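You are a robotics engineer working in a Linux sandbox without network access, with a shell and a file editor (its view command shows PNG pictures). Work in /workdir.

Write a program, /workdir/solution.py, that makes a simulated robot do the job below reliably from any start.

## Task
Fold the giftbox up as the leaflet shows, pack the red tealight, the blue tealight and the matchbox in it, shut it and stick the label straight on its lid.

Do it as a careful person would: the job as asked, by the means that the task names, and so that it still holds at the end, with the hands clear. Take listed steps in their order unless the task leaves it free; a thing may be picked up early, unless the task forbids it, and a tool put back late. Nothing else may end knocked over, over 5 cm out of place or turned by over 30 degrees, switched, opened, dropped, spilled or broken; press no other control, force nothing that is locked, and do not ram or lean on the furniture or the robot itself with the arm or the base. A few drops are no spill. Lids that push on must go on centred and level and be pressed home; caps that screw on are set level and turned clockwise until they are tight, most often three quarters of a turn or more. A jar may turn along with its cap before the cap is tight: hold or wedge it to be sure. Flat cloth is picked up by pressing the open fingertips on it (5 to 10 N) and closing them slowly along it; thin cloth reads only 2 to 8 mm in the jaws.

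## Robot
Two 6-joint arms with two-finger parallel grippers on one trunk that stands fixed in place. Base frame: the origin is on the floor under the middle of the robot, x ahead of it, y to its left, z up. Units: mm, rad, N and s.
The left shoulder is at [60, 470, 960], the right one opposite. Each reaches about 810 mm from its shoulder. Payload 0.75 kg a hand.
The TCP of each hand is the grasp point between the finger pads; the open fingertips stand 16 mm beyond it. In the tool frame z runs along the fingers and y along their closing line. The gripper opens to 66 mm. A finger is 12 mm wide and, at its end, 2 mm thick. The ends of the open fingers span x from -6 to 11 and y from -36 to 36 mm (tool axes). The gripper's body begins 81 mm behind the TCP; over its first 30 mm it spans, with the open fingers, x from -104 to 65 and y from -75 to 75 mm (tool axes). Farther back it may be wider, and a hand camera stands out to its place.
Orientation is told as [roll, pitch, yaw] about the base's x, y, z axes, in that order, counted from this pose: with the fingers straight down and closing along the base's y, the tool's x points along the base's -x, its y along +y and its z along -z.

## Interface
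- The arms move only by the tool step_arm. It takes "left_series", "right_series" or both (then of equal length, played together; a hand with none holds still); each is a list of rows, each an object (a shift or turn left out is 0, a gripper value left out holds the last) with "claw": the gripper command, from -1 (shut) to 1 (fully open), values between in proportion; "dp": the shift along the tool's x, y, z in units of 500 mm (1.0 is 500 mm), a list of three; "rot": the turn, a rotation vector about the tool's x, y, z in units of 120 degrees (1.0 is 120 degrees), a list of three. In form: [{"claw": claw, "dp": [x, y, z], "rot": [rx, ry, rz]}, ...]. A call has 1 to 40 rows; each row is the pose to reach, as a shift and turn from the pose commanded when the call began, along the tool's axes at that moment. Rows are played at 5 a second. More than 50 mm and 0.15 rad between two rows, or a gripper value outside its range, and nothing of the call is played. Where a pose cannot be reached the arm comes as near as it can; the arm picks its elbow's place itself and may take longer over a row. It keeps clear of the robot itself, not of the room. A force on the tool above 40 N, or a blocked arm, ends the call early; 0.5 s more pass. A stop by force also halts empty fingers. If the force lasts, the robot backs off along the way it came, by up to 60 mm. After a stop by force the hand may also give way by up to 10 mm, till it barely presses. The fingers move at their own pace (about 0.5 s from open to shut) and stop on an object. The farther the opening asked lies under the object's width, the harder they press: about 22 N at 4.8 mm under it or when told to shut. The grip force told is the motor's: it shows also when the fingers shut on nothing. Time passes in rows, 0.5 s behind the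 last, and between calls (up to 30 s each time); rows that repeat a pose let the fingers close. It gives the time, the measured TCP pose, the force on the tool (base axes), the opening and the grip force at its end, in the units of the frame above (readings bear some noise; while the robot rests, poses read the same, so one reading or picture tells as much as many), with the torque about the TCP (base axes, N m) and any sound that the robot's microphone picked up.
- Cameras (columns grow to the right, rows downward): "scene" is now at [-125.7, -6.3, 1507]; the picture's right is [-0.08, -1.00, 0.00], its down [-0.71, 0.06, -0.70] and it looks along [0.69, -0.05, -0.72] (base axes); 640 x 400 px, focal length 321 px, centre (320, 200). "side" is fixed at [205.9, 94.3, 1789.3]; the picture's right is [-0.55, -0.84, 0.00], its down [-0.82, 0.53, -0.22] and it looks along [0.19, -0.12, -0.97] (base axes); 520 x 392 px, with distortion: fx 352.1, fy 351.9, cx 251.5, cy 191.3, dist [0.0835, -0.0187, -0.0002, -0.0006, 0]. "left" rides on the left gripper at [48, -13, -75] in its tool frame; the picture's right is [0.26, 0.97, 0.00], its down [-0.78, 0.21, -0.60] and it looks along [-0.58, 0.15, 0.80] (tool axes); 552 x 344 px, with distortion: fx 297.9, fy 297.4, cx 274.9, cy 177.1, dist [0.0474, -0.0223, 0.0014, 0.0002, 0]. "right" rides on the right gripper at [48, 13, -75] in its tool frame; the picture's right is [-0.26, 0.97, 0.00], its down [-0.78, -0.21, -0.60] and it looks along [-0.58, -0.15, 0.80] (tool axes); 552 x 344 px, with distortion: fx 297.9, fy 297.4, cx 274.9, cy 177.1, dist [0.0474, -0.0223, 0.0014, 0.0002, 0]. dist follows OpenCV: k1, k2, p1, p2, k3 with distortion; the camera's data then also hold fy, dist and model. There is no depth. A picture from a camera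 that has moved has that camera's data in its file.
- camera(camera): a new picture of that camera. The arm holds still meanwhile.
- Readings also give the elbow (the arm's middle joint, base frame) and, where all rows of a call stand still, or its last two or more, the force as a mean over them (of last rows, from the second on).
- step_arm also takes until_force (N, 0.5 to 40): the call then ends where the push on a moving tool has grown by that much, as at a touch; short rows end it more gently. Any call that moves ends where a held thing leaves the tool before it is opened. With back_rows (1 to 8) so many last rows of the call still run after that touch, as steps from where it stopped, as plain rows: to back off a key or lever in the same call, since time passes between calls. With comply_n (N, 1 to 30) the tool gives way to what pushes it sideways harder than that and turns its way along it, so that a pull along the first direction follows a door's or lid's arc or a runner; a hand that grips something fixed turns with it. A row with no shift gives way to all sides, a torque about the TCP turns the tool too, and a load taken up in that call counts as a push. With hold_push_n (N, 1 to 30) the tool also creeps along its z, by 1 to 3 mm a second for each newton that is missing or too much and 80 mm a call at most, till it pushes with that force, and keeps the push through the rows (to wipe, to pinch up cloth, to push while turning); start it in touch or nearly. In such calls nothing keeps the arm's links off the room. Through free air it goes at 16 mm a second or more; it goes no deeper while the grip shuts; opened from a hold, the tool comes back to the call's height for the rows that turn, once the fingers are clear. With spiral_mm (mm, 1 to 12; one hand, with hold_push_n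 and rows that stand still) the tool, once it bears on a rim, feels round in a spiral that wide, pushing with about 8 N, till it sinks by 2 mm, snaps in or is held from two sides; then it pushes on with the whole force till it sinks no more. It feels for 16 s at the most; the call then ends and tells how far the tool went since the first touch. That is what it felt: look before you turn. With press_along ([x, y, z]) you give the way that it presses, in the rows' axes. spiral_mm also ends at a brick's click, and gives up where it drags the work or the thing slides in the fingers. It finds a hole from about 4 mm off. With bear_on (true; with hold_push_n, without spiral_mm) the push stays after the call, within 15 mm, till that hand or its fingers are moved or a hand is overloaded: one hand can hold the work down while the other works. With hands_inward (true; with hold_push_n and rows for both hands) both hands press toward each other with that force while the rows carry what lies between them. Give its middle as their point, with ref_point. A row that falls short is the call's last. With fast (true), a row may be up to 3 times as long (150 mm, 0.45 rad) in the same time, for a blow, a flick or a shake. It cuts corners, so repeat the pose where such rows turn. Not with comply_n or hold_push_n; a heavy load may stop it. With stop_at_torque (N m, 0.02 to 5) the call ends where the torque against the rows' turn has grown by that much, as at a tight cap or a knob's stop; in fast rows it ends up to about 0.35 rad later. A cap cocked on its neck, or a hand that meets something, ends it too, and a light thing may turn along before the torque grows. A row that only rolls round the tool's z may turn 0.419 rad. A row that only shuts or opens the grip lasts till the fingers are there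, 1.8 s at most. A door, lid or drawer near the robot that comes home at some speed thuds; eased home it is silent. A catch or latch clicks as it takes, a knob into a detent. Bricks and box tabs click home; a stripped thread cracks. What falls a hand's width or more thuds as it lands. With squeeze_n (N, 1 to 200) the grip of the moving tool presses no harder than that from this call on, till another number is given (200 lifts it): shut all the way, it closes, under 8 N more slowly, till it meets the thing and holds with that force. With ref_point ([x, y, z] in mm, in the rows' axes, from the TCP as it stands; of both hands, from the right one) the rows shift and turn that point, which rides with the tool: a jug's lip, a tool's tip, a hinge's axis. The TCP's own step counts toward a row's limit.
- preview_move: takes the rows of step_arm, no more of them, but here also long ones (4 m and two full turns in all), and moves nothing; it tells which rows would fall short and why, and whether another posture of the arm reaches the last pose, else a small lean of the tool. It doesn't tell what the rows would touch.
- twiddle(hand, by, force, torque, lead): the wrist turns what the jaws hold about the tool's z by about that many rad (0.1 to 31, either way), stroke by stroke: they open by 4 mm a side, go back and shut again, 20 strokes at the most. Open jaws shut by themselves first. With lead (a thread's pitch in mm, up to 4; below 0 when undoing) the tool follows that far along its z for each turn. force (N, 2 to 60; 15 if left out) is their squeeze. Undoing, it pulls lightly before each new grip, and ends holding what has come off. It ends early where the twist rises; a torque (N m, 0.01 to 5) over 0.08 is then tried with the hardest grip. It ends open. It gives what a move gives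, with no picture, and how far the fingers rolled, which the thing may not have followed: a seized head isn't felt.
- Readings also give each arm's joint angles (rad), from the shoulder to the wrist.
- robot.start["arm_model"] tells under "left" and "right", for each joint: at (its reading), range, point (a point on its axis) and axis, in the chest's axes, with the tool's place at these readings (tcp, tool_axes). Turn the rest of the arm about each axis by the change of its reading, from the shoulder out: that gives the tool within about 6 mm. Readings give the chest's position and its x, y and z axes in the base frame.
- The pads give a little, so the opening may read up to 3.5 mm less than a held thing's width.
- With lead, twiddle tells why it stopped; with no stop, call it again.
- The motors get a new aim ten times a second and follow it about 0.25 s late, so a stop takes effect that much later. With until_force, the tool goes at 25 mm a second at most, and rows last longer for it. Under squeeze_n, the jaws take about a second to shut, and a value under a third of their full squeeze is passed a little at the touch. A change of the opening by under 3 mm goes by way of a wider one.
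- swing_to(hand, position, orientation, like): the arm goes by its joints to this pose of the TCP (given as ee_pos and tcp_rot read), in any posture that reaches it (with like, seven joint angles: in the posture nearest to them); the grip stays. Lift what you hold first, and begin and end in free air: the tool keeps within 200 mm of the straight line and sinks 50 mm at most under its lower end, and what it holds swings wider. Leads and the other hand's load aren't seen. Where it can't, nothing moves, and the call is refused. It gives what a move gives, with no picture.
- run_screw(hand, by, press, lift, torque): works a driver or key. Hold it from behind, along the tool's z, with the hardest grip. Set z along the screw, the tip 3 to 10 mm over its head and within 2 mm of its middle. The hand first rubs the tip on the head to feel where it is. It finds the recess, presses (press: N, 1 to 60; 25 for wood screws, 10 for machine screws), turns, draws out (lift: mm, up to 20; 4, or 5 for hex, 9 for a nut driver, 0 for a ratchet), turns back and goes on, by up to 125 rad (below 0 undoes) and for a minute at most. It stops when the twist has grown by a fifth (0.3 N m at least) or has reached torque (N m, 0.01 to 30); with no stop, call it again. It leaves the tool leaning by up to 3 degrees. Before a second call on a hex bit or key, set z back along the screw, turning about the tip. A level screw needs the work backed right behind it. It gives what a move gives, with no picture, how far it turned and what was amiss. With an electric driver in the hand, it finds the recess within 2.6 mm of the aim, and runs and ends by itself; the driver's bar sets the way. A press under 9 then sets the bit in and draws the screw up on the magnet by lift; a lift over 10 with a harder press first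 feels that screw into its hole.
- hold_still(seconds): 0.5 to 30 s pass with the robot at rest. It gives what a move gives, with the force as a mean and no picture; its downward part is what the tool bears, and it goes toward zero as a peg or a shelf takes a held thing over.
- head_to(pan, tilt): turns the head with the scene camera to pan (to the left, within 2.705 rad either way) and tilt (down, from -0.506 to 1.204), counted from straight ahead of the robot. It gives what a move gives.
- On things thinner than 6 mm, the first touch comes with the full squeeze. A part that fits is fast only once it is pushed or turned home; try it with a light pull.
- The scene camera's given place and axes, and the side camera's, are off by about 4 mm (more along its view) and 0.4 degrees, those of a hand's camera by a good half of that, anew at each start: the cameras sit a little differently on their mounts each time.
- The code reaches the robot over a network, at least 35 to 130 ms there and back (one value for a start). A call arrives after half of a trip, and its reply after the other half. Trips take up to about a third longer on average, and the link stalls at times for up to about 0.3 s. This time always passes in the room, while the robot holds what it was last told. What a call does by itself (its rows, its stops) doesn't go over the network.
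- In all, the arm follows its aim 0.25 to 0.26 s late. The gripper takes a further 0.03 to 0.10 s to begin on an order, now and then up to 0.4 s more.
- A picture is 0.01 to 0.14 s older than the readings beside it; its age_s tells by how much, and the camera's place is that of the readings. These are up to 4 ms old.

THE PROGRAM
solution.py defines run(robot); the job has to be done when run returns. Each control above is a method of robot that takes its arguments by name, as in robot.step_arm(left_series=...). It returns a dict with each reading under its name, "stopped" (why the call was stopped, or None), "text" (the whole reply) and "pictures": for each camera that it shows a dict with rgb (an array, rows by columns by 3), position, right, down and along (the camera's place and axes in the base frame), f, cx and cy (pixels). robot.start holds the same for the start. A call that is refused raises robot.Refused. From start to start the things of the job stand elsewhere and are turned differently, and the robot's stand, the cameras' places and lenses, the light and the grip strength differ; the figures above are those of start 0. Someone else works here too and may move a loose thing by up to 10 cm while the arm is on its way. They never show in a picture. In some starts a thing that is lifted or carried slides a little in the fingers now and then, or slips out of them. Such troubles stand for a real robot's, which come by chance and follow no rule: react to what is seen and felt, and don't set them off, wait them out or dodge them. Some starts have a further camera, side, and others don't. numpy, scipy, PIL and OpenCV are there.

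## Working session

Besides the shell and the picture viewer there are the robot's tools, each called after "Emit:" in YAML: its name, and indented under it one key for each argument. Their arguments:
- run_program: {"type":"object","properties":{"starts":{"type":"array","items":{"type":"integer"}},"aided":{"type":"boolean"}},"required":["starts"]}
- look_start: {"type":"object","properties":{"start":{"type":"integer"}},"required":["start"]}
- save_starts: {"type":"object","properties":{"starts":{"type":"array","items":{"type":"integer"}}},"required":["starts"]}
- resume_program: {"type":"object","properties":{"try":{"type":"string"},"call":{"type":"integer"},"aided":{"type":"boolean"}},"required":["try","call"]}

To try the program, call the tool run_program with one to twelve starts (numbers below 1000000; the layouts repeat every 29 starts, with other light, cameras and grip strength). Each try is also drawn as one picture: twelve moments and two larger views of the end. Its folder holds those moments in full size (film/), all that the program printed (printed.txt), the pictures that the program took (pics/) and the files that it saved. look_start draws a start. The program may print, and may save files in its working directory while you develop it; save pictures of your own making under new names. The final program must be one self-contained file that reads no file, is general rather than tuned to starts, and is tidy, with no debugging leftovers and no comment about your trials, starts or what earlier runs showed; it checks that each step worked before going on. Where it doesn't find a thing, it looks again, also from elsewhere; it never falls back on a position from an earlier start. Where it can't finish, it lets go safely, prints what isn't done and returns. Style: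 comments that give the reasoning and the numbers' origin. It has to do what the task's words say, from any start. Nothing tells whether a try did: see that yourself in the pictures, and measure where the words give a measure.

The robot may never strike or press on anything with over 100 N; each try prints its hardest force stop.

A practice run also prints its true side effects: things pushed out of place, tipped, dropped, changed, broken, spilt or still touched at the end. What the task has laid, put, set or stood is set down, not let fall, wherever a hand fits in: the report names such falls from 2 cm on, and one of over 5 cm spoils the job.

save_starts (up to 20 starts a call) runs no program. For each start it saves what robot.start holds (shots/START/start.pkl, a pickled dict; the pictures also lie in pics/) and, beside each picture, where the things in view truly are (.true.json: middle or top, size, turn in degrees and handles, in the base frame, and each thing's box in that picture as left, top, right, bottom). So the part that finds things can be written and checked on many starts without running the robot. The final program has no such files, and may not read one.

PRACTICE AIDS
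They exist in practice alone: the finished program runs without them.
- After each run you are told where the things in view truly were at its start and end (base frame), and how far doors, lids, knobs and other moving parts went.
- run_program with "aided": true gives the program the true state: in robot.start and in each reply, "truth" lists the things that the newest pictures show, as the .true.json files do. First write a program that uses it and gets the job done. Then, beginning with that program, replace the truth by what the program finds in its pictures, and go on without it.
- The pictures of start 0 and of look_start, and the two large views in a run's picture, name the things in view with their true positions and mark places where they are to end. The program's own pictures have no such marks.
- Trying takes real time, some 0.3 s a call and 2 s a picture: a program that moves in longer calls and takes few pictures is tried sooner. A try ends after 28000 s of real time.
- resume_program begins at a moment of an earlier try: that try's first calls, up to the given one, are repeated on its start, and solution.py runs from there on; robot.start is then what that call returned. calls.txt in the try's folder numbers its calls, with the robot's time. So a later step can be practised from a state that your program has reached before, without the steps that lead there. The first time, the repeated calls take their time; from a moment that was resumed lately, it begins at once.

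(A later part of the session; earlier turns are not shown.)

```bash
cd /workdir/dev; cat p9_fold.py
```

```text
# ---------------------------------------------------------------- folding the tray

def arc(start, end, step=8):
    """Angles from after `start` up to `end`."""
    return np.linspace(start, end, int(abs(end - start) / step) + 2)[1:]


def flap_angles(side, outer, bend, share=0.8):
    """A side flap with its outer wall at `outer`; `share` of the `bend` after it is in the top crease."""
    top = min(share * bend, 90)
    return {("outer", side): outer, ("top", side): top, ("inner", side): bend - top}


def flap_pose(side, outer, bend, share=0.8):
    return panel_poses(flap_angles(side, outer, bend, share))["inner", side]


def jaws_at(side, point, lean, skew=0, spin=0, width=0, finger=0, depth=0):
    """The pose for jaws that close across a side wall.

    The hand leans outward by `lean` and toward the front by `skew`. `point` (outward, Y, Z) is
    taken by the lower corner of the outer (1) or inner (-1) finger's pad, `depth` from its end.
    """
    R = ry(side * lean * DEG) @ rx(skew * DEG) @ orient(0, 0, side * spin)
    corner = -np.sign(R[2, 0]) * min(4.7, abs(skew))
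    on_pad = TIP + [corner, finger * np.sign(side * R[0, 1]) * width / 2, -depth]
    return frame(R, np.multiply(point, [side, 1, 1]) - R @ on_pad)


def flap_end(side, outer, bend, share=0.8):
    """How far out and how high the end of a side flap is."""
    x, _, z = apply(flap_pose(side, outer, bend, share), [side * 215, 0, 0])
    return side * x, z


def flap_grip(side, outer, bend, skew, y, spin=0, out=0):
    """The pose that pinches a flap's inner wall in its middle, or lies `out` mm short of that."""
    P = flap_pose(side, outer, bend)
    R = ry(side * (90 - outer - bend) * DEG) @ rx(skew * DEG) @ orient(0, 0, spin)
    return frame(R, apply(P, [side * 192, y, CARD / 2]) - R @ [4.5, 0, 12 + out])


def rolled(angle, y, T, lift=0):
    """T turned about the crease that runs along X at y, and lifted off the table a little."""
    pivot, R = np.array([0, y, CARD / 2]), rx(angle * DEG)
    return frame(R, pivot + R @ ([0, 0, lift] - pivot)) @ T


class Stroke:
    """A finger that pushes a panel round a crease.

    `spot` is where it touches, on the flat blank, and `leans` tells the hand's lean at some angles;
    a lean may be followed by how far the finger has slid from the spot by then, inward and toward
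    the front. The leans are those that keep the hand farthest from the box, the table and the
    joints' limits.
    """

    def __init__(self, side, crease, panel, spot, leans, opening=0, finger=0, face=-1):
        self.side, self.hand = side, side_hand(side)
        self.crease, self.panel, self.spot, self.leans = crease, panel, (side * spot[0], spot[1]), leans
        self.opening, self.finger, self.face = opening, side * finger, face

    def key(self, box, angle, off=0, push=0):
        P = panel_poses({**box.angles, self.crease: angle})[self.panel]
        *lean, inward, forward = np.r_[lean_at(self.leans, angle), 0, 0][:5]
        spot = (self.spot[0] - self.side * inward, self.spot[1] - forward)
        T = touch(P, self.panel, spot, mirrored(lean, self.side), self.opening, self.finger, self.face)
        return shifted(T, self.face * off * P[:3, 2]), self.opening, -self.face * push * P[:3, 2]


# Edges of the flat blank by which it can be pushed round anticlockwise: a point and the way outward.
PUSHED_EDGES = (((196, -42, 0), (0, -1, 0)), ((100, -93, 0), (0, -1, 0)), ((-155.5, -66, 0), (-1, 0, 0)),
                ((-196, 42, 0), (0, 1, 0)), ((-75, 225, 0), (0, 1, 0)), ((104, 200, 0), (1, 0, 0)))
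# For each long wall: the skew and Y of the grip on the flap, where and with what lean the wall is held
# down, how far and how long the rest is tilted, and how far the crease then springs back.
TILTS = {"front": (-15, 15, (50, -75), (5, -10, 0), 52, 8, 28),
         "back": (42, -15, (85, 78), (37, 10, 10), -62, 15, -36)}
FRONT_STROKE = Stroke(-1, "front", "front", (35, -84),
                      {22: (13, -22, 93), 50: (17, -15, 93), 75: (20, -12, 92), 100: (20, -10, 92)}, 34, 1)
BACK_STROKE = Stroke(-1, "back", "tuck", (88, 195), {
    21: (58, -6, 88, 0, 0), 42: (60, -6, 78, 4, 0), 60: (58, 10, 70, 11, 0), 90: (35, 15, 65, 16, 0),
    120: (15, 5, 65, 16, 0), 136: (15, 5, 65, 16, 10), 146: (15, 5, 65, 16, 88)})
EAR_LEANS = {"back ear": {15: (38, 14, 0), 35: (40, 2, 0), 52: (42, -9, 0), 70: (36, -10, 0), 90: (15, -12, -5),
                          110: (5, -22, -20), 145: (7, -31, -29)},
             "front ear": {30: (5, 0, 170), 55: (15, 0, 170), 80: (5, -10, 150), 105: (15, -10, 170),
                           130: (5, -10, 185), 150: (5, 0, 170)}}
WING_LEANS = {0: (8, -5, 180), 20: (5, -20, 180), 40: (5, -28, 180), 60: (5, -42, 180), 80: (5, -56, 180),
              100: (5, -68, 180)}


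class Folder(Worker):
    """Folds the blank into a tray.

    A crease springs back to about 0.6 of the angle that it was held at, once it has had some
    15 s to set, so whatever is to stand upright by itself is first bent to about 145 degrees.
    """

    def do(self, hand, keys, speed=60, **options):
        """Move through keys in box axes: (pose, opening) or (pose, opening, push)."""
        B = self.box.frame
        return self.move({hand: [(B @ key[0], claw_for(key[1]), B[:3, :3] @ key[2] if key[2:] else None)
                                 for key in keys]}, speed, **options)

    def here(self, hand):
        """The pose that a hand was last sent to, in box axes."""
        return inverse(self.box.frame) @ self.arms[hand].goal

    def approach(self, hand, T, opening, coming_from):
        """To T (box axes), with the last bit from the given offset, and exactly."""
        self.travel(hand, self.box.frame @ shifted(T, coming_from), claw_for(opening))
        self.do(hand, [(T, opening)], 120, free=True)
        self.settle(hand)

    def withdraw(self, hand, *ways, opening=None, speed=100):
        T, opening = self.here(hand), 33 * (self.arms[hand].claw + 1) if opening is None else opening
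        self.do(hand, [(T, opening)] + [(shifted(T, way), opening) for way in ways], speed)

    def wait(self, seconds):
        self.call("hold_still", seconds=seconds)

    def press(self, hand, T, force, opening=0):
        """Hold the card down with the fingertips, unless they are doing so at this pose already."""
        arm, push = self.arms[hand], np.array([0, 0, -force])
        if hand in self.pinning and np.abs(self.pinning[hand] - self.box.frame @ T).max() < 5:
            if arm.adrift:
                self.swing(hand, self.pinning[hand], push)
            return
        self.approach(hand, shifted(T, [0, 0, 6]), opening, [0, 0, 12])
        self.pinning[hand] = self.box.frame @ T
        self.do(hand, [(T, opening), (T, opening, push)], 30)

    def pin(self, hand, spot, lean, force=25, height=CARD, opening=0):
        """25 N keep the card from sliding under a stroke."""
        self.press(hand, tip_at((*spot, height + 2), mirrored(lean, MIRROR[hand])), force, opening)

    def bring(self, creases, least, step, side, *arguments):
        """Repeat a step until the pictures show the creases' angles to add up to `least`."""
        def short():
            return least - sum(self.box[name] for name in creases)

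        for _ in range(3):
            self.attempt(step, side, *arguments)
            self.look(side, HIGH if creases[0] in ("lid", "tuck", ("wing", side)) else LOW, creases)
            self.note("RETRY" if short() > 0 else "ok", step.__name__, side, [round(self.box[name]) for name in creases])
            if short() <= 0:
                return
        if short() > 0.2 * least:
            raise Unfinished(f"the card does not stay folded at {creases}")

    def sweep(self, stroke, start, end, speed=90, push=0):
        self.do(stroke.hand, [stroke.key(self.box, angle, push=push) for angle in arc(start, end, 5)], speed)
        self.box[stroke.crease] = end

    def set_folds(self, angles):
        for name, angle in angles.items():
            self.box[name] = angle

    def pinch(self, hand, T):
        """Slide the jaws along the card that lies between them to T, and shut them."""
        self.do(hand, [(self.here(hand), 14)] * 3 + [(T, 14)], 100)
        self.settle(hand, 1.5, 2)
        self.do(hand, [(T, 0)] * 3)

    def turn_blank(self, by):
        """Held at its middle, the flat blank is pushed round anticlockwise by an edge on the left hand's side."""
        B = self.box.frame
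        centre = apply(B, MIDDLE)

        def bearing(edge):
            # The left hand reaches from 46 to 144 degrees left of ahead, as seen from the middle.
            x, y, _ = apply(B, edge[0]) - centre
            return (np.arctan2(y, x) - 46 * DEG) % (2 * np.pi)

        def square(point, lean):
            return inverse(B) @ frame(AHEAD, point) @ tip_at((0, 0, 0), lean)

        def pusher(angle, off, z=1):
            spot = apply(B, np.add(point, np.multiply(off, outward)) + [0, 0, z])
            return square(centre + rz(angle * DEG) @ (spot - centre), (-21, 0, 0))

        point, outward = edge = min(PUSHED_EDGES, key=bearing)
        by = min(by, 98 * DEG - bearing(edge)) / DEG
        self.press(RIGHT, square(centre + [0, 0, CARD + 2], (25, 0, 0)), 7)
        self.approach(LEFT, pusher(0, 12, 8), 0, [0, 0, 20])
        self.do(LEFT, [(pusher(0, 12), 0)] + [(pusher(angle, 0), 0, [0, 0, -3]) for angle in (0, *arc(0, by, 5))], 70)
        self.note("turned")
        self.do(LEFT, [(pusher(by, 10), 0), (pusher(by, 12, 30), 0)])

    def drag_blank(self, place):
        """The left flap, bent up and pinched, is the handle by which the blank is moved and tilted."""
        self.pin(RIGHT, (20, 0), (25, 0, 0))
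        grip = self.take_flap(-1, -15, 15, 0)
        self.unpin(RIGHT)
        self.box.place[:] = place
        self.do(LEFT, [(grip, 0)], 50)
        self.note("dragged")
        self.release_blank()

    def release_blank(self):
        self.hold_blank()
        self.do(LEFT, [(self.here(LEFT), 66)] * 3)
        self.withdraw(LEFT, [-10, 0, 0], [-10, 0, 50])
        self.set_folds(flap_angles(-1, 0, 42))

    def hold_blank(self):
        """Once its back wall is creased, the blank would tip over onto its lid if it were not held."""
        self.pin(RIGHT, (42, 18), (20, 0, -40))

    def crease_flap(self, side):
        """Bend a flat side flap up at the crease on top of its outer wall.

        A finger that presses against the flap's end carries it up by friction, and the flap stays
        high enough for the 2 mm fingertip to get under it. Then that finger bends the inner wall
        up while the other holds the outer wall down, so that the right crease breaks.
        """
        hand, inward = side_hand(side), np.array([-side, 0, 0])
        if self.box["back"] < 60:
            y, skew = 0, 0
            self.pin(side_hand(-side), (-side * 20, 0), (25, 0, 0))
        else:
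            y, skew = -24, 17            # clear of the upright lid
            self.hold_floor(side)

        def key(x, z, lean, press=0, down=0):
            return jaws_at(side, (x, y, z), lean, width=66, finger=1), 66, press * inward - [0, 0, down]

        self.approach(hand, key(220, 10, 12)[0], 66, [0, 0, 30])
        self.do(hand, [key(220, 1, 12), key(220, 1, 12, 0, 4), key(213, 1, 12, 2, 4), key(213, 1, 12, 6, 3),
                       key(213, 1, 12, 6, 3), key(213, 7, 12, 6), key(213, 7, 12), key(222, 7, 12)], 20)
        self.do(hand, [key(222, 7, 30), key(221, 1, 30), key(220, 1, 30, 0, 3)])
        self.do(hand, [key(208, 1, 30, 2, 3)], 20)
        self.note("under")
        keys = []
        for outer, bend, depth, width in ((7, 6, 8, 56), (13, 11, 8, 46), (18, 18, 10, 38)):
            x, z = flap_end(side, outer, bend, 0.5)
            keys.append((jaws_at(side, (x, y, z), 30, width=width, finger=1, depth=depth), width))
        self.do(hand, keys, 40)
        self.note("lifted")
        self.do(hand, [(jaws_at(side, (x, y, z), lean, share * skew, width=width, finger=1), width)
                       for x, z, lean, width, share in ((190, 22, 30, 32, 0), (178, 4, 30, 29, 0),
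                                                        (174, 2.5, 15, 24, 0.3), (171, 2.5, 0, 20, 1))], 50)
        self.wait(6)
        self.note("creased")
        self.withdraw(hand, [side * 10, -8, 30], [side * 20, -15, 60])
        self.set_folds(flap_angles(side, 0, 40))

    def take_flap(self, side, skew, y, spin):
        """Push a creased flap's inner wall upright and pinch it. Returns the grip."""
        def pad(bend):
            # The pad is too grippy to slide on the flap's end, so it follows the end's arc.
            x, z = flap_end(side, 3, bend)
            width = max(24, x - 150)
            return jaws_at(side, (x, y, z), 3, skew, spin, width, 1, 10), width

        hand, grip = side_hand(side), flap_grip(side, 2, 85, skew, y, spin)
        self.approach(hand, shifted(pad(24)[0], [side * 4, 0, 0]), pad(24)[1], [0, 0, 45])
        self.do(hand, [pad(angle) for angle in arc(24, 82)], 50)
        self.note("upright")
        self.pinch(hand, grip)
        self.note("pinched")
        return grip

    def break_wall(self, side, wall):
        """No finger gets under a long wall. So it is held down while the rest is tilted up round it, by a flap."""
        def tilt(start, end, lift=0):
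            self.do(LEFT, [(rolled(angle, PANELS[wall][1][1], grip, lift), 0) for angle in arc(start, end)], 80)

        skew, y, spot, lean, most, seconds, sprung = TILTS[wall]
        self.hold_blank()
        grip = self.take_flap(side, skew, y, 0)
        self.pin(RIGHT, spot, lean)
        tilt(0, most, 2)
        self.wait(seconds)
        self.note("tilted")
        # Pushed back beyond its rest, the crease would lose what it has gained.
        tilt(most, sprung)
        del self.pinning[RIGHT]
        self.withdraw(RIGHT, [8, 0, 15], [90, 0, 90] if wall == "back" else [8, -15, 50])
        tilt(sprung, 0)
        self.box[wall] = abs(sprung) - 2
        self.release_blank()

    def raise_front(self, side):
        self.hold_blank()
        stroke, start = FRONT_STROKE, np.clip(self.box["front"] - 4, 18, 55)
        self.approach(stroke.hand, shifted(stroke.key(self.box, start)[0], [0, -6, 0]), stroke.opening, [0, 0, 25])
        self.sweep(stroke, start - 1, start, 30)
        self.sweep(stroke, start, 154, 70, push=2.3)
        self.wait(25)
        self.note("front held")
        self.sweep(stroke, 154, 74)
        self.withdraw(stroke.hand, [0, 0, 40])
        self.box["front"] = 88

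    def raise_back(self, side):
        """The lid is the lever. It will swing over the floor, so the blank is held by its right flap."""
        self.pin(LEFT, (-90, 5), (20, 0, 0), 15)
        self.pin(RIGHT, (190, 0), (20, 0, 60), 28)
        stroke, start = BACK_STROKE, np.clip(self.box["back"] - 8, 18, 60)
        self.approach(stroke.hand, stroke.key(self.box, start)[0], 0, [-70, 0, 0])
        self.note("under")
        self.sweep(stroke, start, 157)
        self.wait(25)
        self.note("back held")
        self.sweep(stroke, 157, 78)
        self.withdraw(stroke.hand, [-10, 15, 30])
        self.box["back"] = 91

    def lean_out(self, side, wall):
        """A creased wall stays where it is put within some 14 degrees.

        Leant outward, it lifts its ears clear of the side flaps as they turn, and leaves room for the hands.
        """
        stroke = (Stroke(side, "back", "tuck", (70, 205), {0: (30, -3, 30)}, face=1) if wall == "back" else
                  Stroke(side, "front", "front", (85, -84), {0: (12, 0, 170)}, face=1))
        self.approach(stroke.hand, stroke.key(self.box, 100, off=3)[0], 0, [0, 0, 35])
        self.sweep(stroke, 100, 71, 80)
        self.sweep(stroke, 71, 90, 80)
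        self.withdraw(stroke.hand, [0, -10 if wall == "back" else 3, 35])
        self.box[wall] = 79

    def hold_floor(self, side):
        """The hand that is not working on this side holds the floor down from the other end.

        Fingertips set apart keep the box from turning.
        """
        if side_hand(side) in self.pinning:
            self.look(side)
        self.pin(side_hand(-side), (-side * 70, 8), (0, -20, 180), opening=28)

    def fold_ear(self, side, name):
        self.hold_floor(side)
        wall = PANELS[name, side][0]
        if self.box[wall] > (81 if side < 0 else 85):
            self.lean_out(side, wall)
        stroke = Stroke(side, (name, side), (name, side), (147, 69 if name == "back ear" else -69), EAR_LEANS[name])
        # Raising the walls may have bent the ear outward.
        start = 45 if self.box[name, side] > 65 else -25 if name == "back ear" else -42
        self.approach(stroke.hand, stroke.key(self.box, start, off=6)[0], 0, [side * 25, 0, 15])
        self.sweep(stroke, start, 145, 80)
        self.wait(10)
        self.note("ear held")
        self.sweep(stroke, 145, 65)
        self.withdraw(stroke.hand, [side * 15, 0, 50])
        self.box[name, side] = 88

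    def right_walls(self, side):
        """Folding the ears pushes the long walls outward; a short push sets them upright again."""
        for stroke, way in ((Stroke(side, "front", "front", (85, -84), {0: (0, -15, 30)}), [0, -5, 40]),
                            (Stroke(side, "back", ("wing", side), (136, 150), {0: (45, -5, 30)}), [side * 40, 0, 10])):
            self.approach(stroke.hand, stroke.key(self.box, 70)[0], 0, way)
            self.sweep(stroke, 70, 96, 60)
            self.sweep(stroke, 96, 76, 60)
            self.withdraw(stroke.hand, way)
            self.box[stroke.crease] = 89

    def raise_outer(self, side):
        """With the inner wall pinched, break the outer wall's crease."""
        def grip(outer, bend, opening=0, out=0):
            return flap_grip(side, outer, bend, 10, -20, 180, out), opening

        hand = side_hand(side)
        self.hold_floor(side)
        self.take_flap(side, 10, -20, 180)
        self.do(hand, [grip(20, 70), grip(40, 55), grip(58, 44), grip(72, 34)])
        self.wait(6)
        self.note("raised")
        self.do(hand, [grip(58, 40), grip(45, 43)] + [grip(45, 43, 24)] * 3 + [grip(45, 43, 24, 40)])
        self.set_folds(flap_angles(side, 42, 40))

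    def lock_side(self, side):
        """Roll the inner wall over the ears and squeeze it against the outer wall until its tab locks.

        The inner finger does the pushing, first with its back, then with its end, last with its
        pad, while the outer finger keeps the outer wall upright.
        """
        self.hold_floor(side)
        self.right_walls(side)
        self.look(side)
        hand, self.heard = side_hand(side), ""
        outer, bend = np.clip([self.box["outer", side], self.box["top", side] + self.box["inner", side]], 30, [60, 110])

        def key(outer, bend, reach, lean, width=None, off=0):
            x, _, z = apply(flap_pose(side, outer, bend, 0.9), [side * (168 + reach), 0, -off])
            width = width or (117.5 - side * x) / np.cos(lean * DEG)
            return jaws_at(side, (side * x, -10, z), lean, 13 - 0.25 * lean, 180 - lean, width, -1), width

        self.approach(hand, key(outer, bend, 34, 20, 56, 14)[0], 56, [side * 12, 0, 12])
        self.do(hand, [key(outer + (80 - outer) * min(1, 1.15 * u), bend + (100 - bend) * u ** 1.5, 34, 20, 56)
                       for u in (0.3, 0.6, 0.8, 1)])
        self.note("pushed")
        self.do(hand, [key(90, 90, 28, 20)], 30)
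        self.note("straddled")
        # Near the end the inner finger rises against the outer one, so that the tab can ride over the floor.
        self.do(hand, [key(90, bend, reach, lean) for bend, reach, lean in (
            (105, 28, 17), (120, 28, 12), (135, 29, 6), (150, 30, 3), (158, 29, 5), (166, 27, 9), (173, 26, 8),
            (180, 26, 4))], 25)
        self.note("down")

        def squeeze(lean, rows=1, force=0, aside=0):
            return [(shifted(key(90, 180, 26, lean)[0], [side * aside, 0, 0]), 3.5, [0, 0, -force])] * rows

        self.do(hand, squeeze(4, 8) + squeeze(0, 4))
        self.note("squeezed")
        if self.arms[hand].opening > 8:  # both walls with the ear between them measure 6 mm
            self.do(hand, squeeze(16, 5) + squeeze(0, 3), 40)
            self.note("rocked")
        for aside, lean in ((0, 0), (-1.5, -4), (1.5, -4)):
            if "click" not in self.heard:
                self.do(hand, squeeze(0, 1, 10, aside) + squeeze(0, 1, 20, aside) + squeeze(lean, 4, 30, aside)
                        + squeeze(0, 1, 10) + squeeze(0))
                self.note("seated")
        T = self.here(hand)
        self.do(hand, [(T, 20)] * 4)
        self.withdraw(hand, [0, -8, 45], [0, -30, 85])
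        self.set_folds(flap_angles(side, 90, 180))
        for arm in self.arms.values():
            arm.adrift = True            # the robot slackens both arms when the jaws snap home

    def press_home(self, side):
        """A tab that stands in its slot without having clicked is pushed home from above."""
        hand = side_hand(side)
        self.hold_floor(side)
        T = tip_at((side * 111, -8, RIM + 2), mirrored((0, -15, 90), side))
        self.approach(hand, shifted(T, [0, 0, 6]), 0, [0, 0, 15])
        self.do(hand, [(T, 0)] + [(T, 0, [0, 0, -force]) for force in (10, 10, 20, 20, 25, 25, 10, 0)], 30)
        self.note("pressed home")
        self.withdraw(hand, [0, -8, 45], [0, -30, 85])

    def hold_rim(self, side):
        """The hand that is not working on this side holds the tray by the top of the other side wall."""
        if side_hand(side) in self.pinning:
            self.look(side, HIGH)
        self.pin(side_hand(-side), (-side * 114, -15), (40, 0, 30), 28, RIM)

    def fold_tuck(self, side):
        """The lid cannot bear a push on the tuck's unbroken crease. So the tuck is first pinched and turned."""
        hand = side_hand(side)
        self.hold_rim(side)

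        def grip(angle, opening=0):
            P = panel_poses({**self.box.angles, "lid": self.box["lid"] - angle / 14, "tuck": angle})["tuck"]
            R = rz(-side * 10 * DEG) @ np.array([[side, 0, 0], [0, 0, -1], [0, side, 0]])
            return P @ frame(R, [side * 80, 209, CARD / 2] - R @ TIP), opening

        start = self.box["tuck"]
        self.approach(hand, *grip(start, 30), [0, 0, 35])
        self.pinch(hand, grip(start)[0])
        self.note("pinched")
        self.do(hand, [grip(angle) for angle in arc(start, 72)], 70)
        self.note("turned")
        lean = mirrored(lean_of(grip(72)[0][:3, :3]), side)
        stroke = Stroke(side, "tuck", "tuck", (80, 209), {0: lean}, 50, -1)
        self.do(hand, [stroke.key(self.box, 66)], 20)
        self.note("opened")
        self.sweep(stroke, 66, 135, 40)
        self.wait(12)
        self.note("tuck held")
        self.sweep(stroke, 135, 62, 60)
        self.withdraw(hand, [0, -40, 15])
        self.box["tuck"] = 76

    def fold_wing(self, side):
        self.hold_rim(side)
        stroke = Stroke(side, ("wing", side), ("wing", side), (138, 143), WING_LEANS)
        start = 45 if self.box["wing", side] > 65 else -10
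        self.approach(stroke.hand, stroke.key(self.box, start, off=8)[0], 0, [side * 30, 0, 15])
        self.sweep(stroke, start, 167, 80)
        self.wait(12)
        self.note("wing held")
        self.sweep(stroke, 167, 76)
        self.withdraw(stroke.hand, [side * 25, -15, 10])
        self.box["wing", side] = 95
```

```bash
cd /workdir/dev; cat pa_pack.py pc_label.py
```

```text
# ---------------------------------------------------------------- packing

SLOTS = {MATCHBOX: 0, RED: -57, BLUE: 57}        # box X; this leaves a finger's room between the things
PACK_LEAN = (0, -21, 180)                # the hand's cameras then clear the lid, and the fingers the front wall
OTHER_LEANS = (PACK_LEAN, (0, 0, 0), (0, -21, 0), (0, -35, 180))
SEARCH = ((0, 0), (110, 0), (110, 150), (0, 170), (-110, 150), (-110, 0))     # from the board's left part


class Packer(Folder):
    """The left hand moves the things, which all lie on its side."""

    def freedom(self, thing, T, obstacles):
        """How much room (mm) the left hand has to come down to T; the joints' limits count likewise."""
        poses = [shifted(T, [0, 0, up]) for up in (0, 25, 70)]
        ease = 20 - 20 * max(strain(self.arms[LEFT], pose) for pose in poses)
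        return ease if ease < 0 else min([ease] + [self.room.gap(LEFT, pose, thing.opening, obstacles, False) for pose in poses])

    def best_grip(self, thing, leans):
        """(freedom, yaw, lean). Among free grips, the one that turns the wrist least on the way to the box."""
        arm, obstacles = self.arms[LEFT], self.room.obstacles(LEFT, without=[thing.name])
        at_box, found = arm.reading_for(self.box.frame @ thing.grip(leans[0])), []
        for lean in leans:
            for yaw in thing.jaw_yaws():
                T = frame(rz(yaw), thing.place[:3]) @ thing.grip(lean)
                free = self.freedom(thing, T, obstacles)
                found.append((min(free, 14) - np.abs(arm.reading_for(T) - at_box)[3:].sum(), free, yaw, lean))
        return max(found)[1:]

    def seen(self, thing, view, around=None):
        """Whether the left hand's picture shows the thing; its place is then brought up to date."""
        around = thing.place[:3] if around is None else around
        top = thing.spot(view, frame(p=around + [0, 0, thing.height]), 130, ground=self.board.height)
        if top is not None:
            self.room.put(thing, shifted(top, [0, 0, -thing.height]))
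        return top is not None

    def sighted(self, thing, view):
        """Likewise for the scene camera's picture."""
        F = self.board.sight(thing, view)
        if F is not None:
            self.room.put(thing, F)
        return F is not None

    def find(self, thing):
        """Look where the thing should be, then with the scene camera, then by hand all over its side of the table."""
        def seen_at(point):
            T = frame(AHEAD @ orient(*PACK_LEAN), point) @ frame(p=(55, 0, -140))
            return self.seen(thing, self.view_from(LEFT, T, 15), point)

        if seen_at(thing.place[:3].copy()):
            return
        self.attempt(self.rest, LEFT, 190)
        if self.sighted(thing, self.view("scene")) and seen_at(thing.place[:3].copy()):
            return
        points = [self.board.left_part + [x, y, 0] for x, y in SEARCH] + [self.box.frame[:3, 3]]
        if not any(seen_at(point) for point in points):
            raise Unfinished(f"the {thing.name} is nowhere to be seen")

    def pick(self, thing, leans):
        """Returns the grip. The thing may be moved at any time, so it is looked at twice on the way down."""
        free, yaw, lean = self.best_grip(thing, leans)
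        grip, F = thing.grip(lean), frame(rz(yaw), thing.place[:3])
        for last in (False, True):
            T = shifted(F @ grip, [0, 0, thing.height + 8]) if last else self.eased(LEFT, F @ grip @ frame(p=(20, 0, -62)), 8)
            self.travel(LEFT, T, claw_for(thing.opening), without=[thing.name] * last)
            seen = self.seen(thing, self.view(LEFT))
            turned = min(wrapped(thing.jaw_yaws() - yaw), key=abs) * (not thing.round)
            if not seen or np.linalg.norm(thing.place[:2] - F[:2, 3]) > (6 if last else 25) or abs(turned) > 20 * DEG:
                raise Mishap(f"the {thing.name} has moved")
            yaw += turned
            F = frame(rz(yaw), thing.place[:3])
        T = F @ grip
        self.move({LEFT: [shifted(T, [0, 0, thing.height])]}, 50, free=True)
        self.settle(LEFT, 1.5)
        self.move({LEFT: [T]}, 50)
        self.move({LEFT: [(T, claw_for(thing.width - 8))] * 6})
        self.note("gripped", thing.name, "free %.0f" % free)
        if not self.holds(thing):
            raise Mishap(f"the {thing.name} is not between the pads")
        self.room.lift(LEFT, thing)
        self.load = thing, F, grip
        self.move({LEFT: [shifted(T, [0, 0, 25])]}, 70, carrying=True)
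        return grip

    def holds(self, thing):
        """The pads give by about 2 mm; empty jaws close on to the 8 mm less that were asked."""
        return abs(self.arms[LEFT].opening - (thing.width - 2)) < 3.5

    def set_down(self, thing, F, grip, over):
        """Set the held thing down at the frame F, coming from `over` mm above it."""
        T = F @ grip
        self.travel(LEFT, shifted(T, [0, 0, over]), speed=140, carrying=True)
        self.settle(LEFT, 1.5)
        self.note("over")
        self.move({LEFT: [shifted(T, [0, 0, 8])]}, 60, carrying=True)
        self.move({LEFT: [T, T]}, 20, carrying=True)
        self.note("down")
        self.move({LEFT: [(T, claw_for(thing.width + 5))] * 4})
        self.room.laden.clear()
        self.room.put(thing, F)
        self.move({LEFT: [shifted(T, -25 * T[:3, 2]), shifted(T, [0, 0, over - 20] - 25 * T[:3, 2])]}, 60)

    def put_back(self):
        """After a mishap, a thing that is still held goes back to where it was taken from."""
        if self.room.laden:
            self.wait(1)                 # jaws that have lost their load close on
            if self.holds(self.load[0]):
                self.attempt(self.set_down, *self.load, 25)
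            self.room.laden.clear()

    def handle(self, thing, done, step, *arguments):
        """Repeat a step until the thing is seen where it should be. It may slip, or be moved meanwhile."""
        for _ in range(5):
            if not done():
                self.attempt(step, thing, *arguments)
                self.put_back()
                self.find(thing)

    def set_aside(self, thing, leeway):
        """To a free spot where `leeway` is not negative, turned so that it can be packed later."""
        grip = self.pick(thing, OTHER_LEANS)
        spots = self.board.spots
        apart = np.min([np.linalg.norm(spots - other.place[:2], axis=1) for other in self.things.values() if other is not thing], 0)
        worth = np.minimum(np.minimum(leeway(spots), apart - 75), 10) - 0.02 * np.linalg.norm(spots - thing.place[:2], axis=1)
        obstacles, held = self.room.obstacles(LEFT), self.arms[LEFT].goal @ inverse(grip)
        best = (-np.inf, None)
        for k in np.argsort(-worth)[:300:5]:
            for by in (0, 40, -40, 80, -80):
                F = frame(rz(by * DEG) @ held[:3, :3], [*spots[k], self.board.height(spots[k])])
                if worth[k] - abs(by) / 40 > best[0]:
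                    later = max(self.freedom(thing, F @ frame(rz(half)) @ thing.grip(PACK_LEAN), obstacles) for half in (0, np.pi))
                    short = 12 - min(self.freedom(thing, F @ grip, obstacles), later, 12)
                    best = max(best, (worth[k] - abs(by) / 40 - 3 * short, F), key=lambda choice: choice[0])
        self.set_down(thing, best[1], grip, 35)
        self.note("parked", thing.name, thing.place[:2], leeway(thing.place[None, :2]), "%.0f" % best[0])

    def clear_away(self, places, turning):
        """Things are set aside that lie where the blank will be, or the left hand beside it."""
        def leeway(points):
            x, y = np.array([(points - place[:2]) @ rz(place[2])[:2, :2] for place in places]).transpose(2, 0, 1)
            # How far the hand reaches beside the lid and beside the left flap, plus a thing's radius.
            beside = np.minimum(-235 - x, np.maximum(-280 - x, np.abs(y) - 90)).min(0)
            round_middle = np.linalg.norm(points - apply(self.box.frame, MIDDLE)[:2], axis=1) - 275
            return np.minimum(beside, round_middle) if turning else beside

        for thing in self.things.values():
            self.handle(thing, lambda: leeway(thing.place[None, :2])[0] > -5, self.set_aside, leeway)

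    def packed(self, thing, leeway=200):
        x, y, _ = apply(inverse(self.box.frame), thing.place[:3])
        return abs(x) < 100 and abs(y) < 30 and abs(x - SLOTS[thing.name]) < leeway

    def pack(self, thing):
        if self.best_grip(thing, [PACK_LEAN])[0] < 3:
            self.set_aside(thing, lambda points: points[:, 1] - self.box.place[1] - 190)
        self.glance(RIGHT)
        grip = self.pick(thing, [PACK_LEAN])
        self.set_down(thing, self.box.frame @ frame(p=(SLOTS[thing.name], 2, CARD)), grip, RIM + 12)


# ---------------------------------------------------------------- the label
# Label axes: from its middle, X along its length to the right, Y away from the robot.

LABEL_SPOT = np.array([20.0, 1.0, 47.5])  # box axes; the leaflet shows the label a little right of the lid's middle
PINCH = np.array([26.0, -18.0, 0.0])     # in the right front corner, which stands out over the feeder's lip
FOLD_LINE = np.array([12.5, 0.0, 0.0])   # the label bends here when that end is raised


def label_grip(roll=0, pitch=0):
    """Jaws that reach in from the right and close across the label, in label axes."""
    R = ry(-roll * DEG) @ rx(-pitch * DEG) @ rz(67 * DEG) @ np.array([[-1, 0, 0], [0, 0, 1], [0, 1, 0.0]])
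    return frame(R, PINCH - R @ TIP)


def end_raised(angle, about=FOLD_LINE):
    R = ry(-angle * DEG)
    return frame(R, about - R @ about)


class Labeller(Closer):
    def label_views(self):
        """From two sides, with the wrist much as it will be for the pinch, so that its errors cancel."""
        views = []
        for roll, pitch, way in ((25, 55, [25, -15, 60]), (10, 40, [20, -25, 30])):
            self.travel(RIGHT, self.label.frame @ shifted(label_grip(roll, pitch), way), 1)
            views.append(self.view(RIGHT))
        return views

    def sight_label(self, view):
        label = find_feeder(view)
        if label is not None:
            self.label, self.room.solids["feeder"] = label, label.feeder()
        return label is not None

    def look_at_label(self):
        """By hand where it was last seen; failing that, with the scene camera first."""
        for _ in range(3):
            before = self.label.frame
            if self.label.find(self.label_views(), 110, 1.5):
                self.room.solids["feeder"] = self.label.feeder()
                if np.linalg.norm((self.label.frame - before)[:3, 3]) < 20:
                    return
            else:
                self.rest(RIGHT, 190)
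                self.sight_label(self.view("scene"))
        raise Unfinished("there is no label to be seen on the feeder")

    def peel(self):
        """Pulled, the label takes its feeder along. It comes off when one end is rolled up."""
        self.look_at_label()
        L, grip = self.label.frame, shifted(label_grip(0, 14), [0, 0, 0.8])
        start = end_raised(8, PINCH) @ grip
        self.travel(RIGHT, L @ shifted(start, [12, -35, 12]), claw_for(20))
        self.move({RIGHT: [L @ shifted(start, [4, -18, 0])]}, 80, free=True)
        self.settle(RIGHT)
        self.note("before")
        self.move({RIGHT: [L @ start]}, 40)
        self.move({RIGHT: [(L @ start, claw_for(opening)) for opening in (10, 5, 0, 0, 0, 0, 0, 0, 0)]})
        self.note("pinched")
        for most in (20, 27, 34):
            self.move({RIGHT: [L @ shifted(end_raised(roll) @ grip, [0, 0, roll / 5]) for roll in (*arc(4, most, 5), most)]}, 15)
            self.note("rolled")
            self.move({RIGHT: [L @ shifted(end_raised(15) @ grip, [0, 0, 16])]}, 30)
            self.note("off")
            # Tilting the feeder takes 13 N; with the label alone the hand reads about 4 N.
            if self.arms[RIGHT].force[2] > -11:
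                return self.move({RIGHT: [L @ shifted(end_raised(15) @ grip, [0, 0, 45])]}, 60)
        self.move({RIGHT: [L @ start]}, 20)
        raise Mishap("the label does not come off")

    def label_error(self, expected, reach, tilt):
        """The label in the left hand's picture, near a frame in box axes: its left edge's middle and its yaw, or None."""
        label = Label(self.box.frame @ expected)
        if not label.find([self.view(LEFT)], reach, tilt):
            return None
        F = inverse(self.box.frame) @ label.frame
        return apply(F, [-label.width / 2, 0, 0])[:2] - LABEL_SPOT[:2] + [label.width / 2, 0], heading(F)

    def stick(self):
        """The far end lands first. The left hand then holds the label down while the right one slides out."""
        F = self.box.frame @ frame(p=LABEL_SPOT)
        tilt = 28

        def laid(slope, up=0):
            # The left edge stays in its place while the free 50 mm of the label sink to this slope.
            rise = np.array([50 * (np.cos(slope * DEG) - 1), 0, 50 * np.sin(slope * DEG) + up])
            return F @ shifted(end_raised(tilt) @ label_grip(), rise)

        def presser(x, z, opening, force=0):
            return tip_at(LABEL_SPOT + [x, 0, z], (-20, 0, -90)), opening, [0, 0, -force]

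        self.travel(LEFT, self.box.frame @ presser(-45, 60, 66)[0], 1)
        self.move({RIGHT: [laid(32, 25)]}, 100)
        for _ in range(3):
            self.move({RIGHT: [laid(32, 10)]}, 40, free=True)
            self.settle(RIGHT)
            # The label stays in the pads' plane, except that it droops by some 6 degrees.
            error = self.label_error(inverse(self.box.frame) @ self.arms[RIGHT].pose @ inverse(label_grip()) @ end_raised(6), 25, 5)
            self.note("hover", error)
            if error is None or (np.abs(error[0]).max() < 3 and abs(error[1]) < 2 * DEG):
                break
            edge = frame(p=LABEL_SPOT - [37.5, 0, 0])
            F = self.box.frame @ edge @ frame(rz(-error[1])) @ frame(p=[*-error[0], 0]) @ inverse(self.box.frame @ edge) @ F
        self.move({RIGHT: [laid(32, 2), laid(28), laid(21)]}, 15)
        self.note("landed")
        self.move({RIGHT: [laid(14), laid(7), laid(1)]}, 20)
        self.note("laid")
        self.do(LEFT, [presser(-22, 10, 38), presser(-22, 2, 38), presser(-22, 1, 38, 8), presser(-22, 1, 38, 8),
                       presser(-22, 8, 38), presser(-2, 8, 38), presser(-2, 1, 38), presser(-2, 1, 38, 10)], 40)
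        self.note("held")
        T = shifted(laid(1), [0, 0, 2])
        self.move({RIGHT: [(T, claw_for(5))] * 5})
        self.note("opened")
        self.move({RIGHT: [shifted(T, -25 * T[:3, 2])]}, 15)
        self.note("slid")
        self.move({RIGHT: [shifted(T, [0, 0, 30] - 70 * T[:3, 2])]}, 80)
        self.note("out")
        for x, opening in ((24, 38), (24, 0), (0, 0), (-24, 0)):
            self.withdraw(LEFT, [0, 0, 12], speed=40)
            self.do(LEFT, [presser(x, 12, opening)] * 3 + [presser(x, 2, opening)] + [presser(x, 1, opening, 10)] * 3, 40)
        self.withdraw(LEFT, [0, 0, 15], [-20, 0, 60])
        self.note("rubbed")

    def check_label(self):
        T = self.box.frame @ frame(p=LABEL_SPOT) @ frame(orient(*mirrored(VIEW_LEANS[1], -1))) @ frame(p=(35, 0, -110))
        self.travel(LEFT, self.eased(LEFT, T, 20), 1)
        error = self.label_error(frame(p=LABEL_SPOT), 70, 2)
        self.note("final label", error)
        if error is None or np.abs(error[0]).max() > 12 or abs(error[1]) > 8 * DEG:
            raise Unfinished("the label is not seen to lie straight in its place")
```

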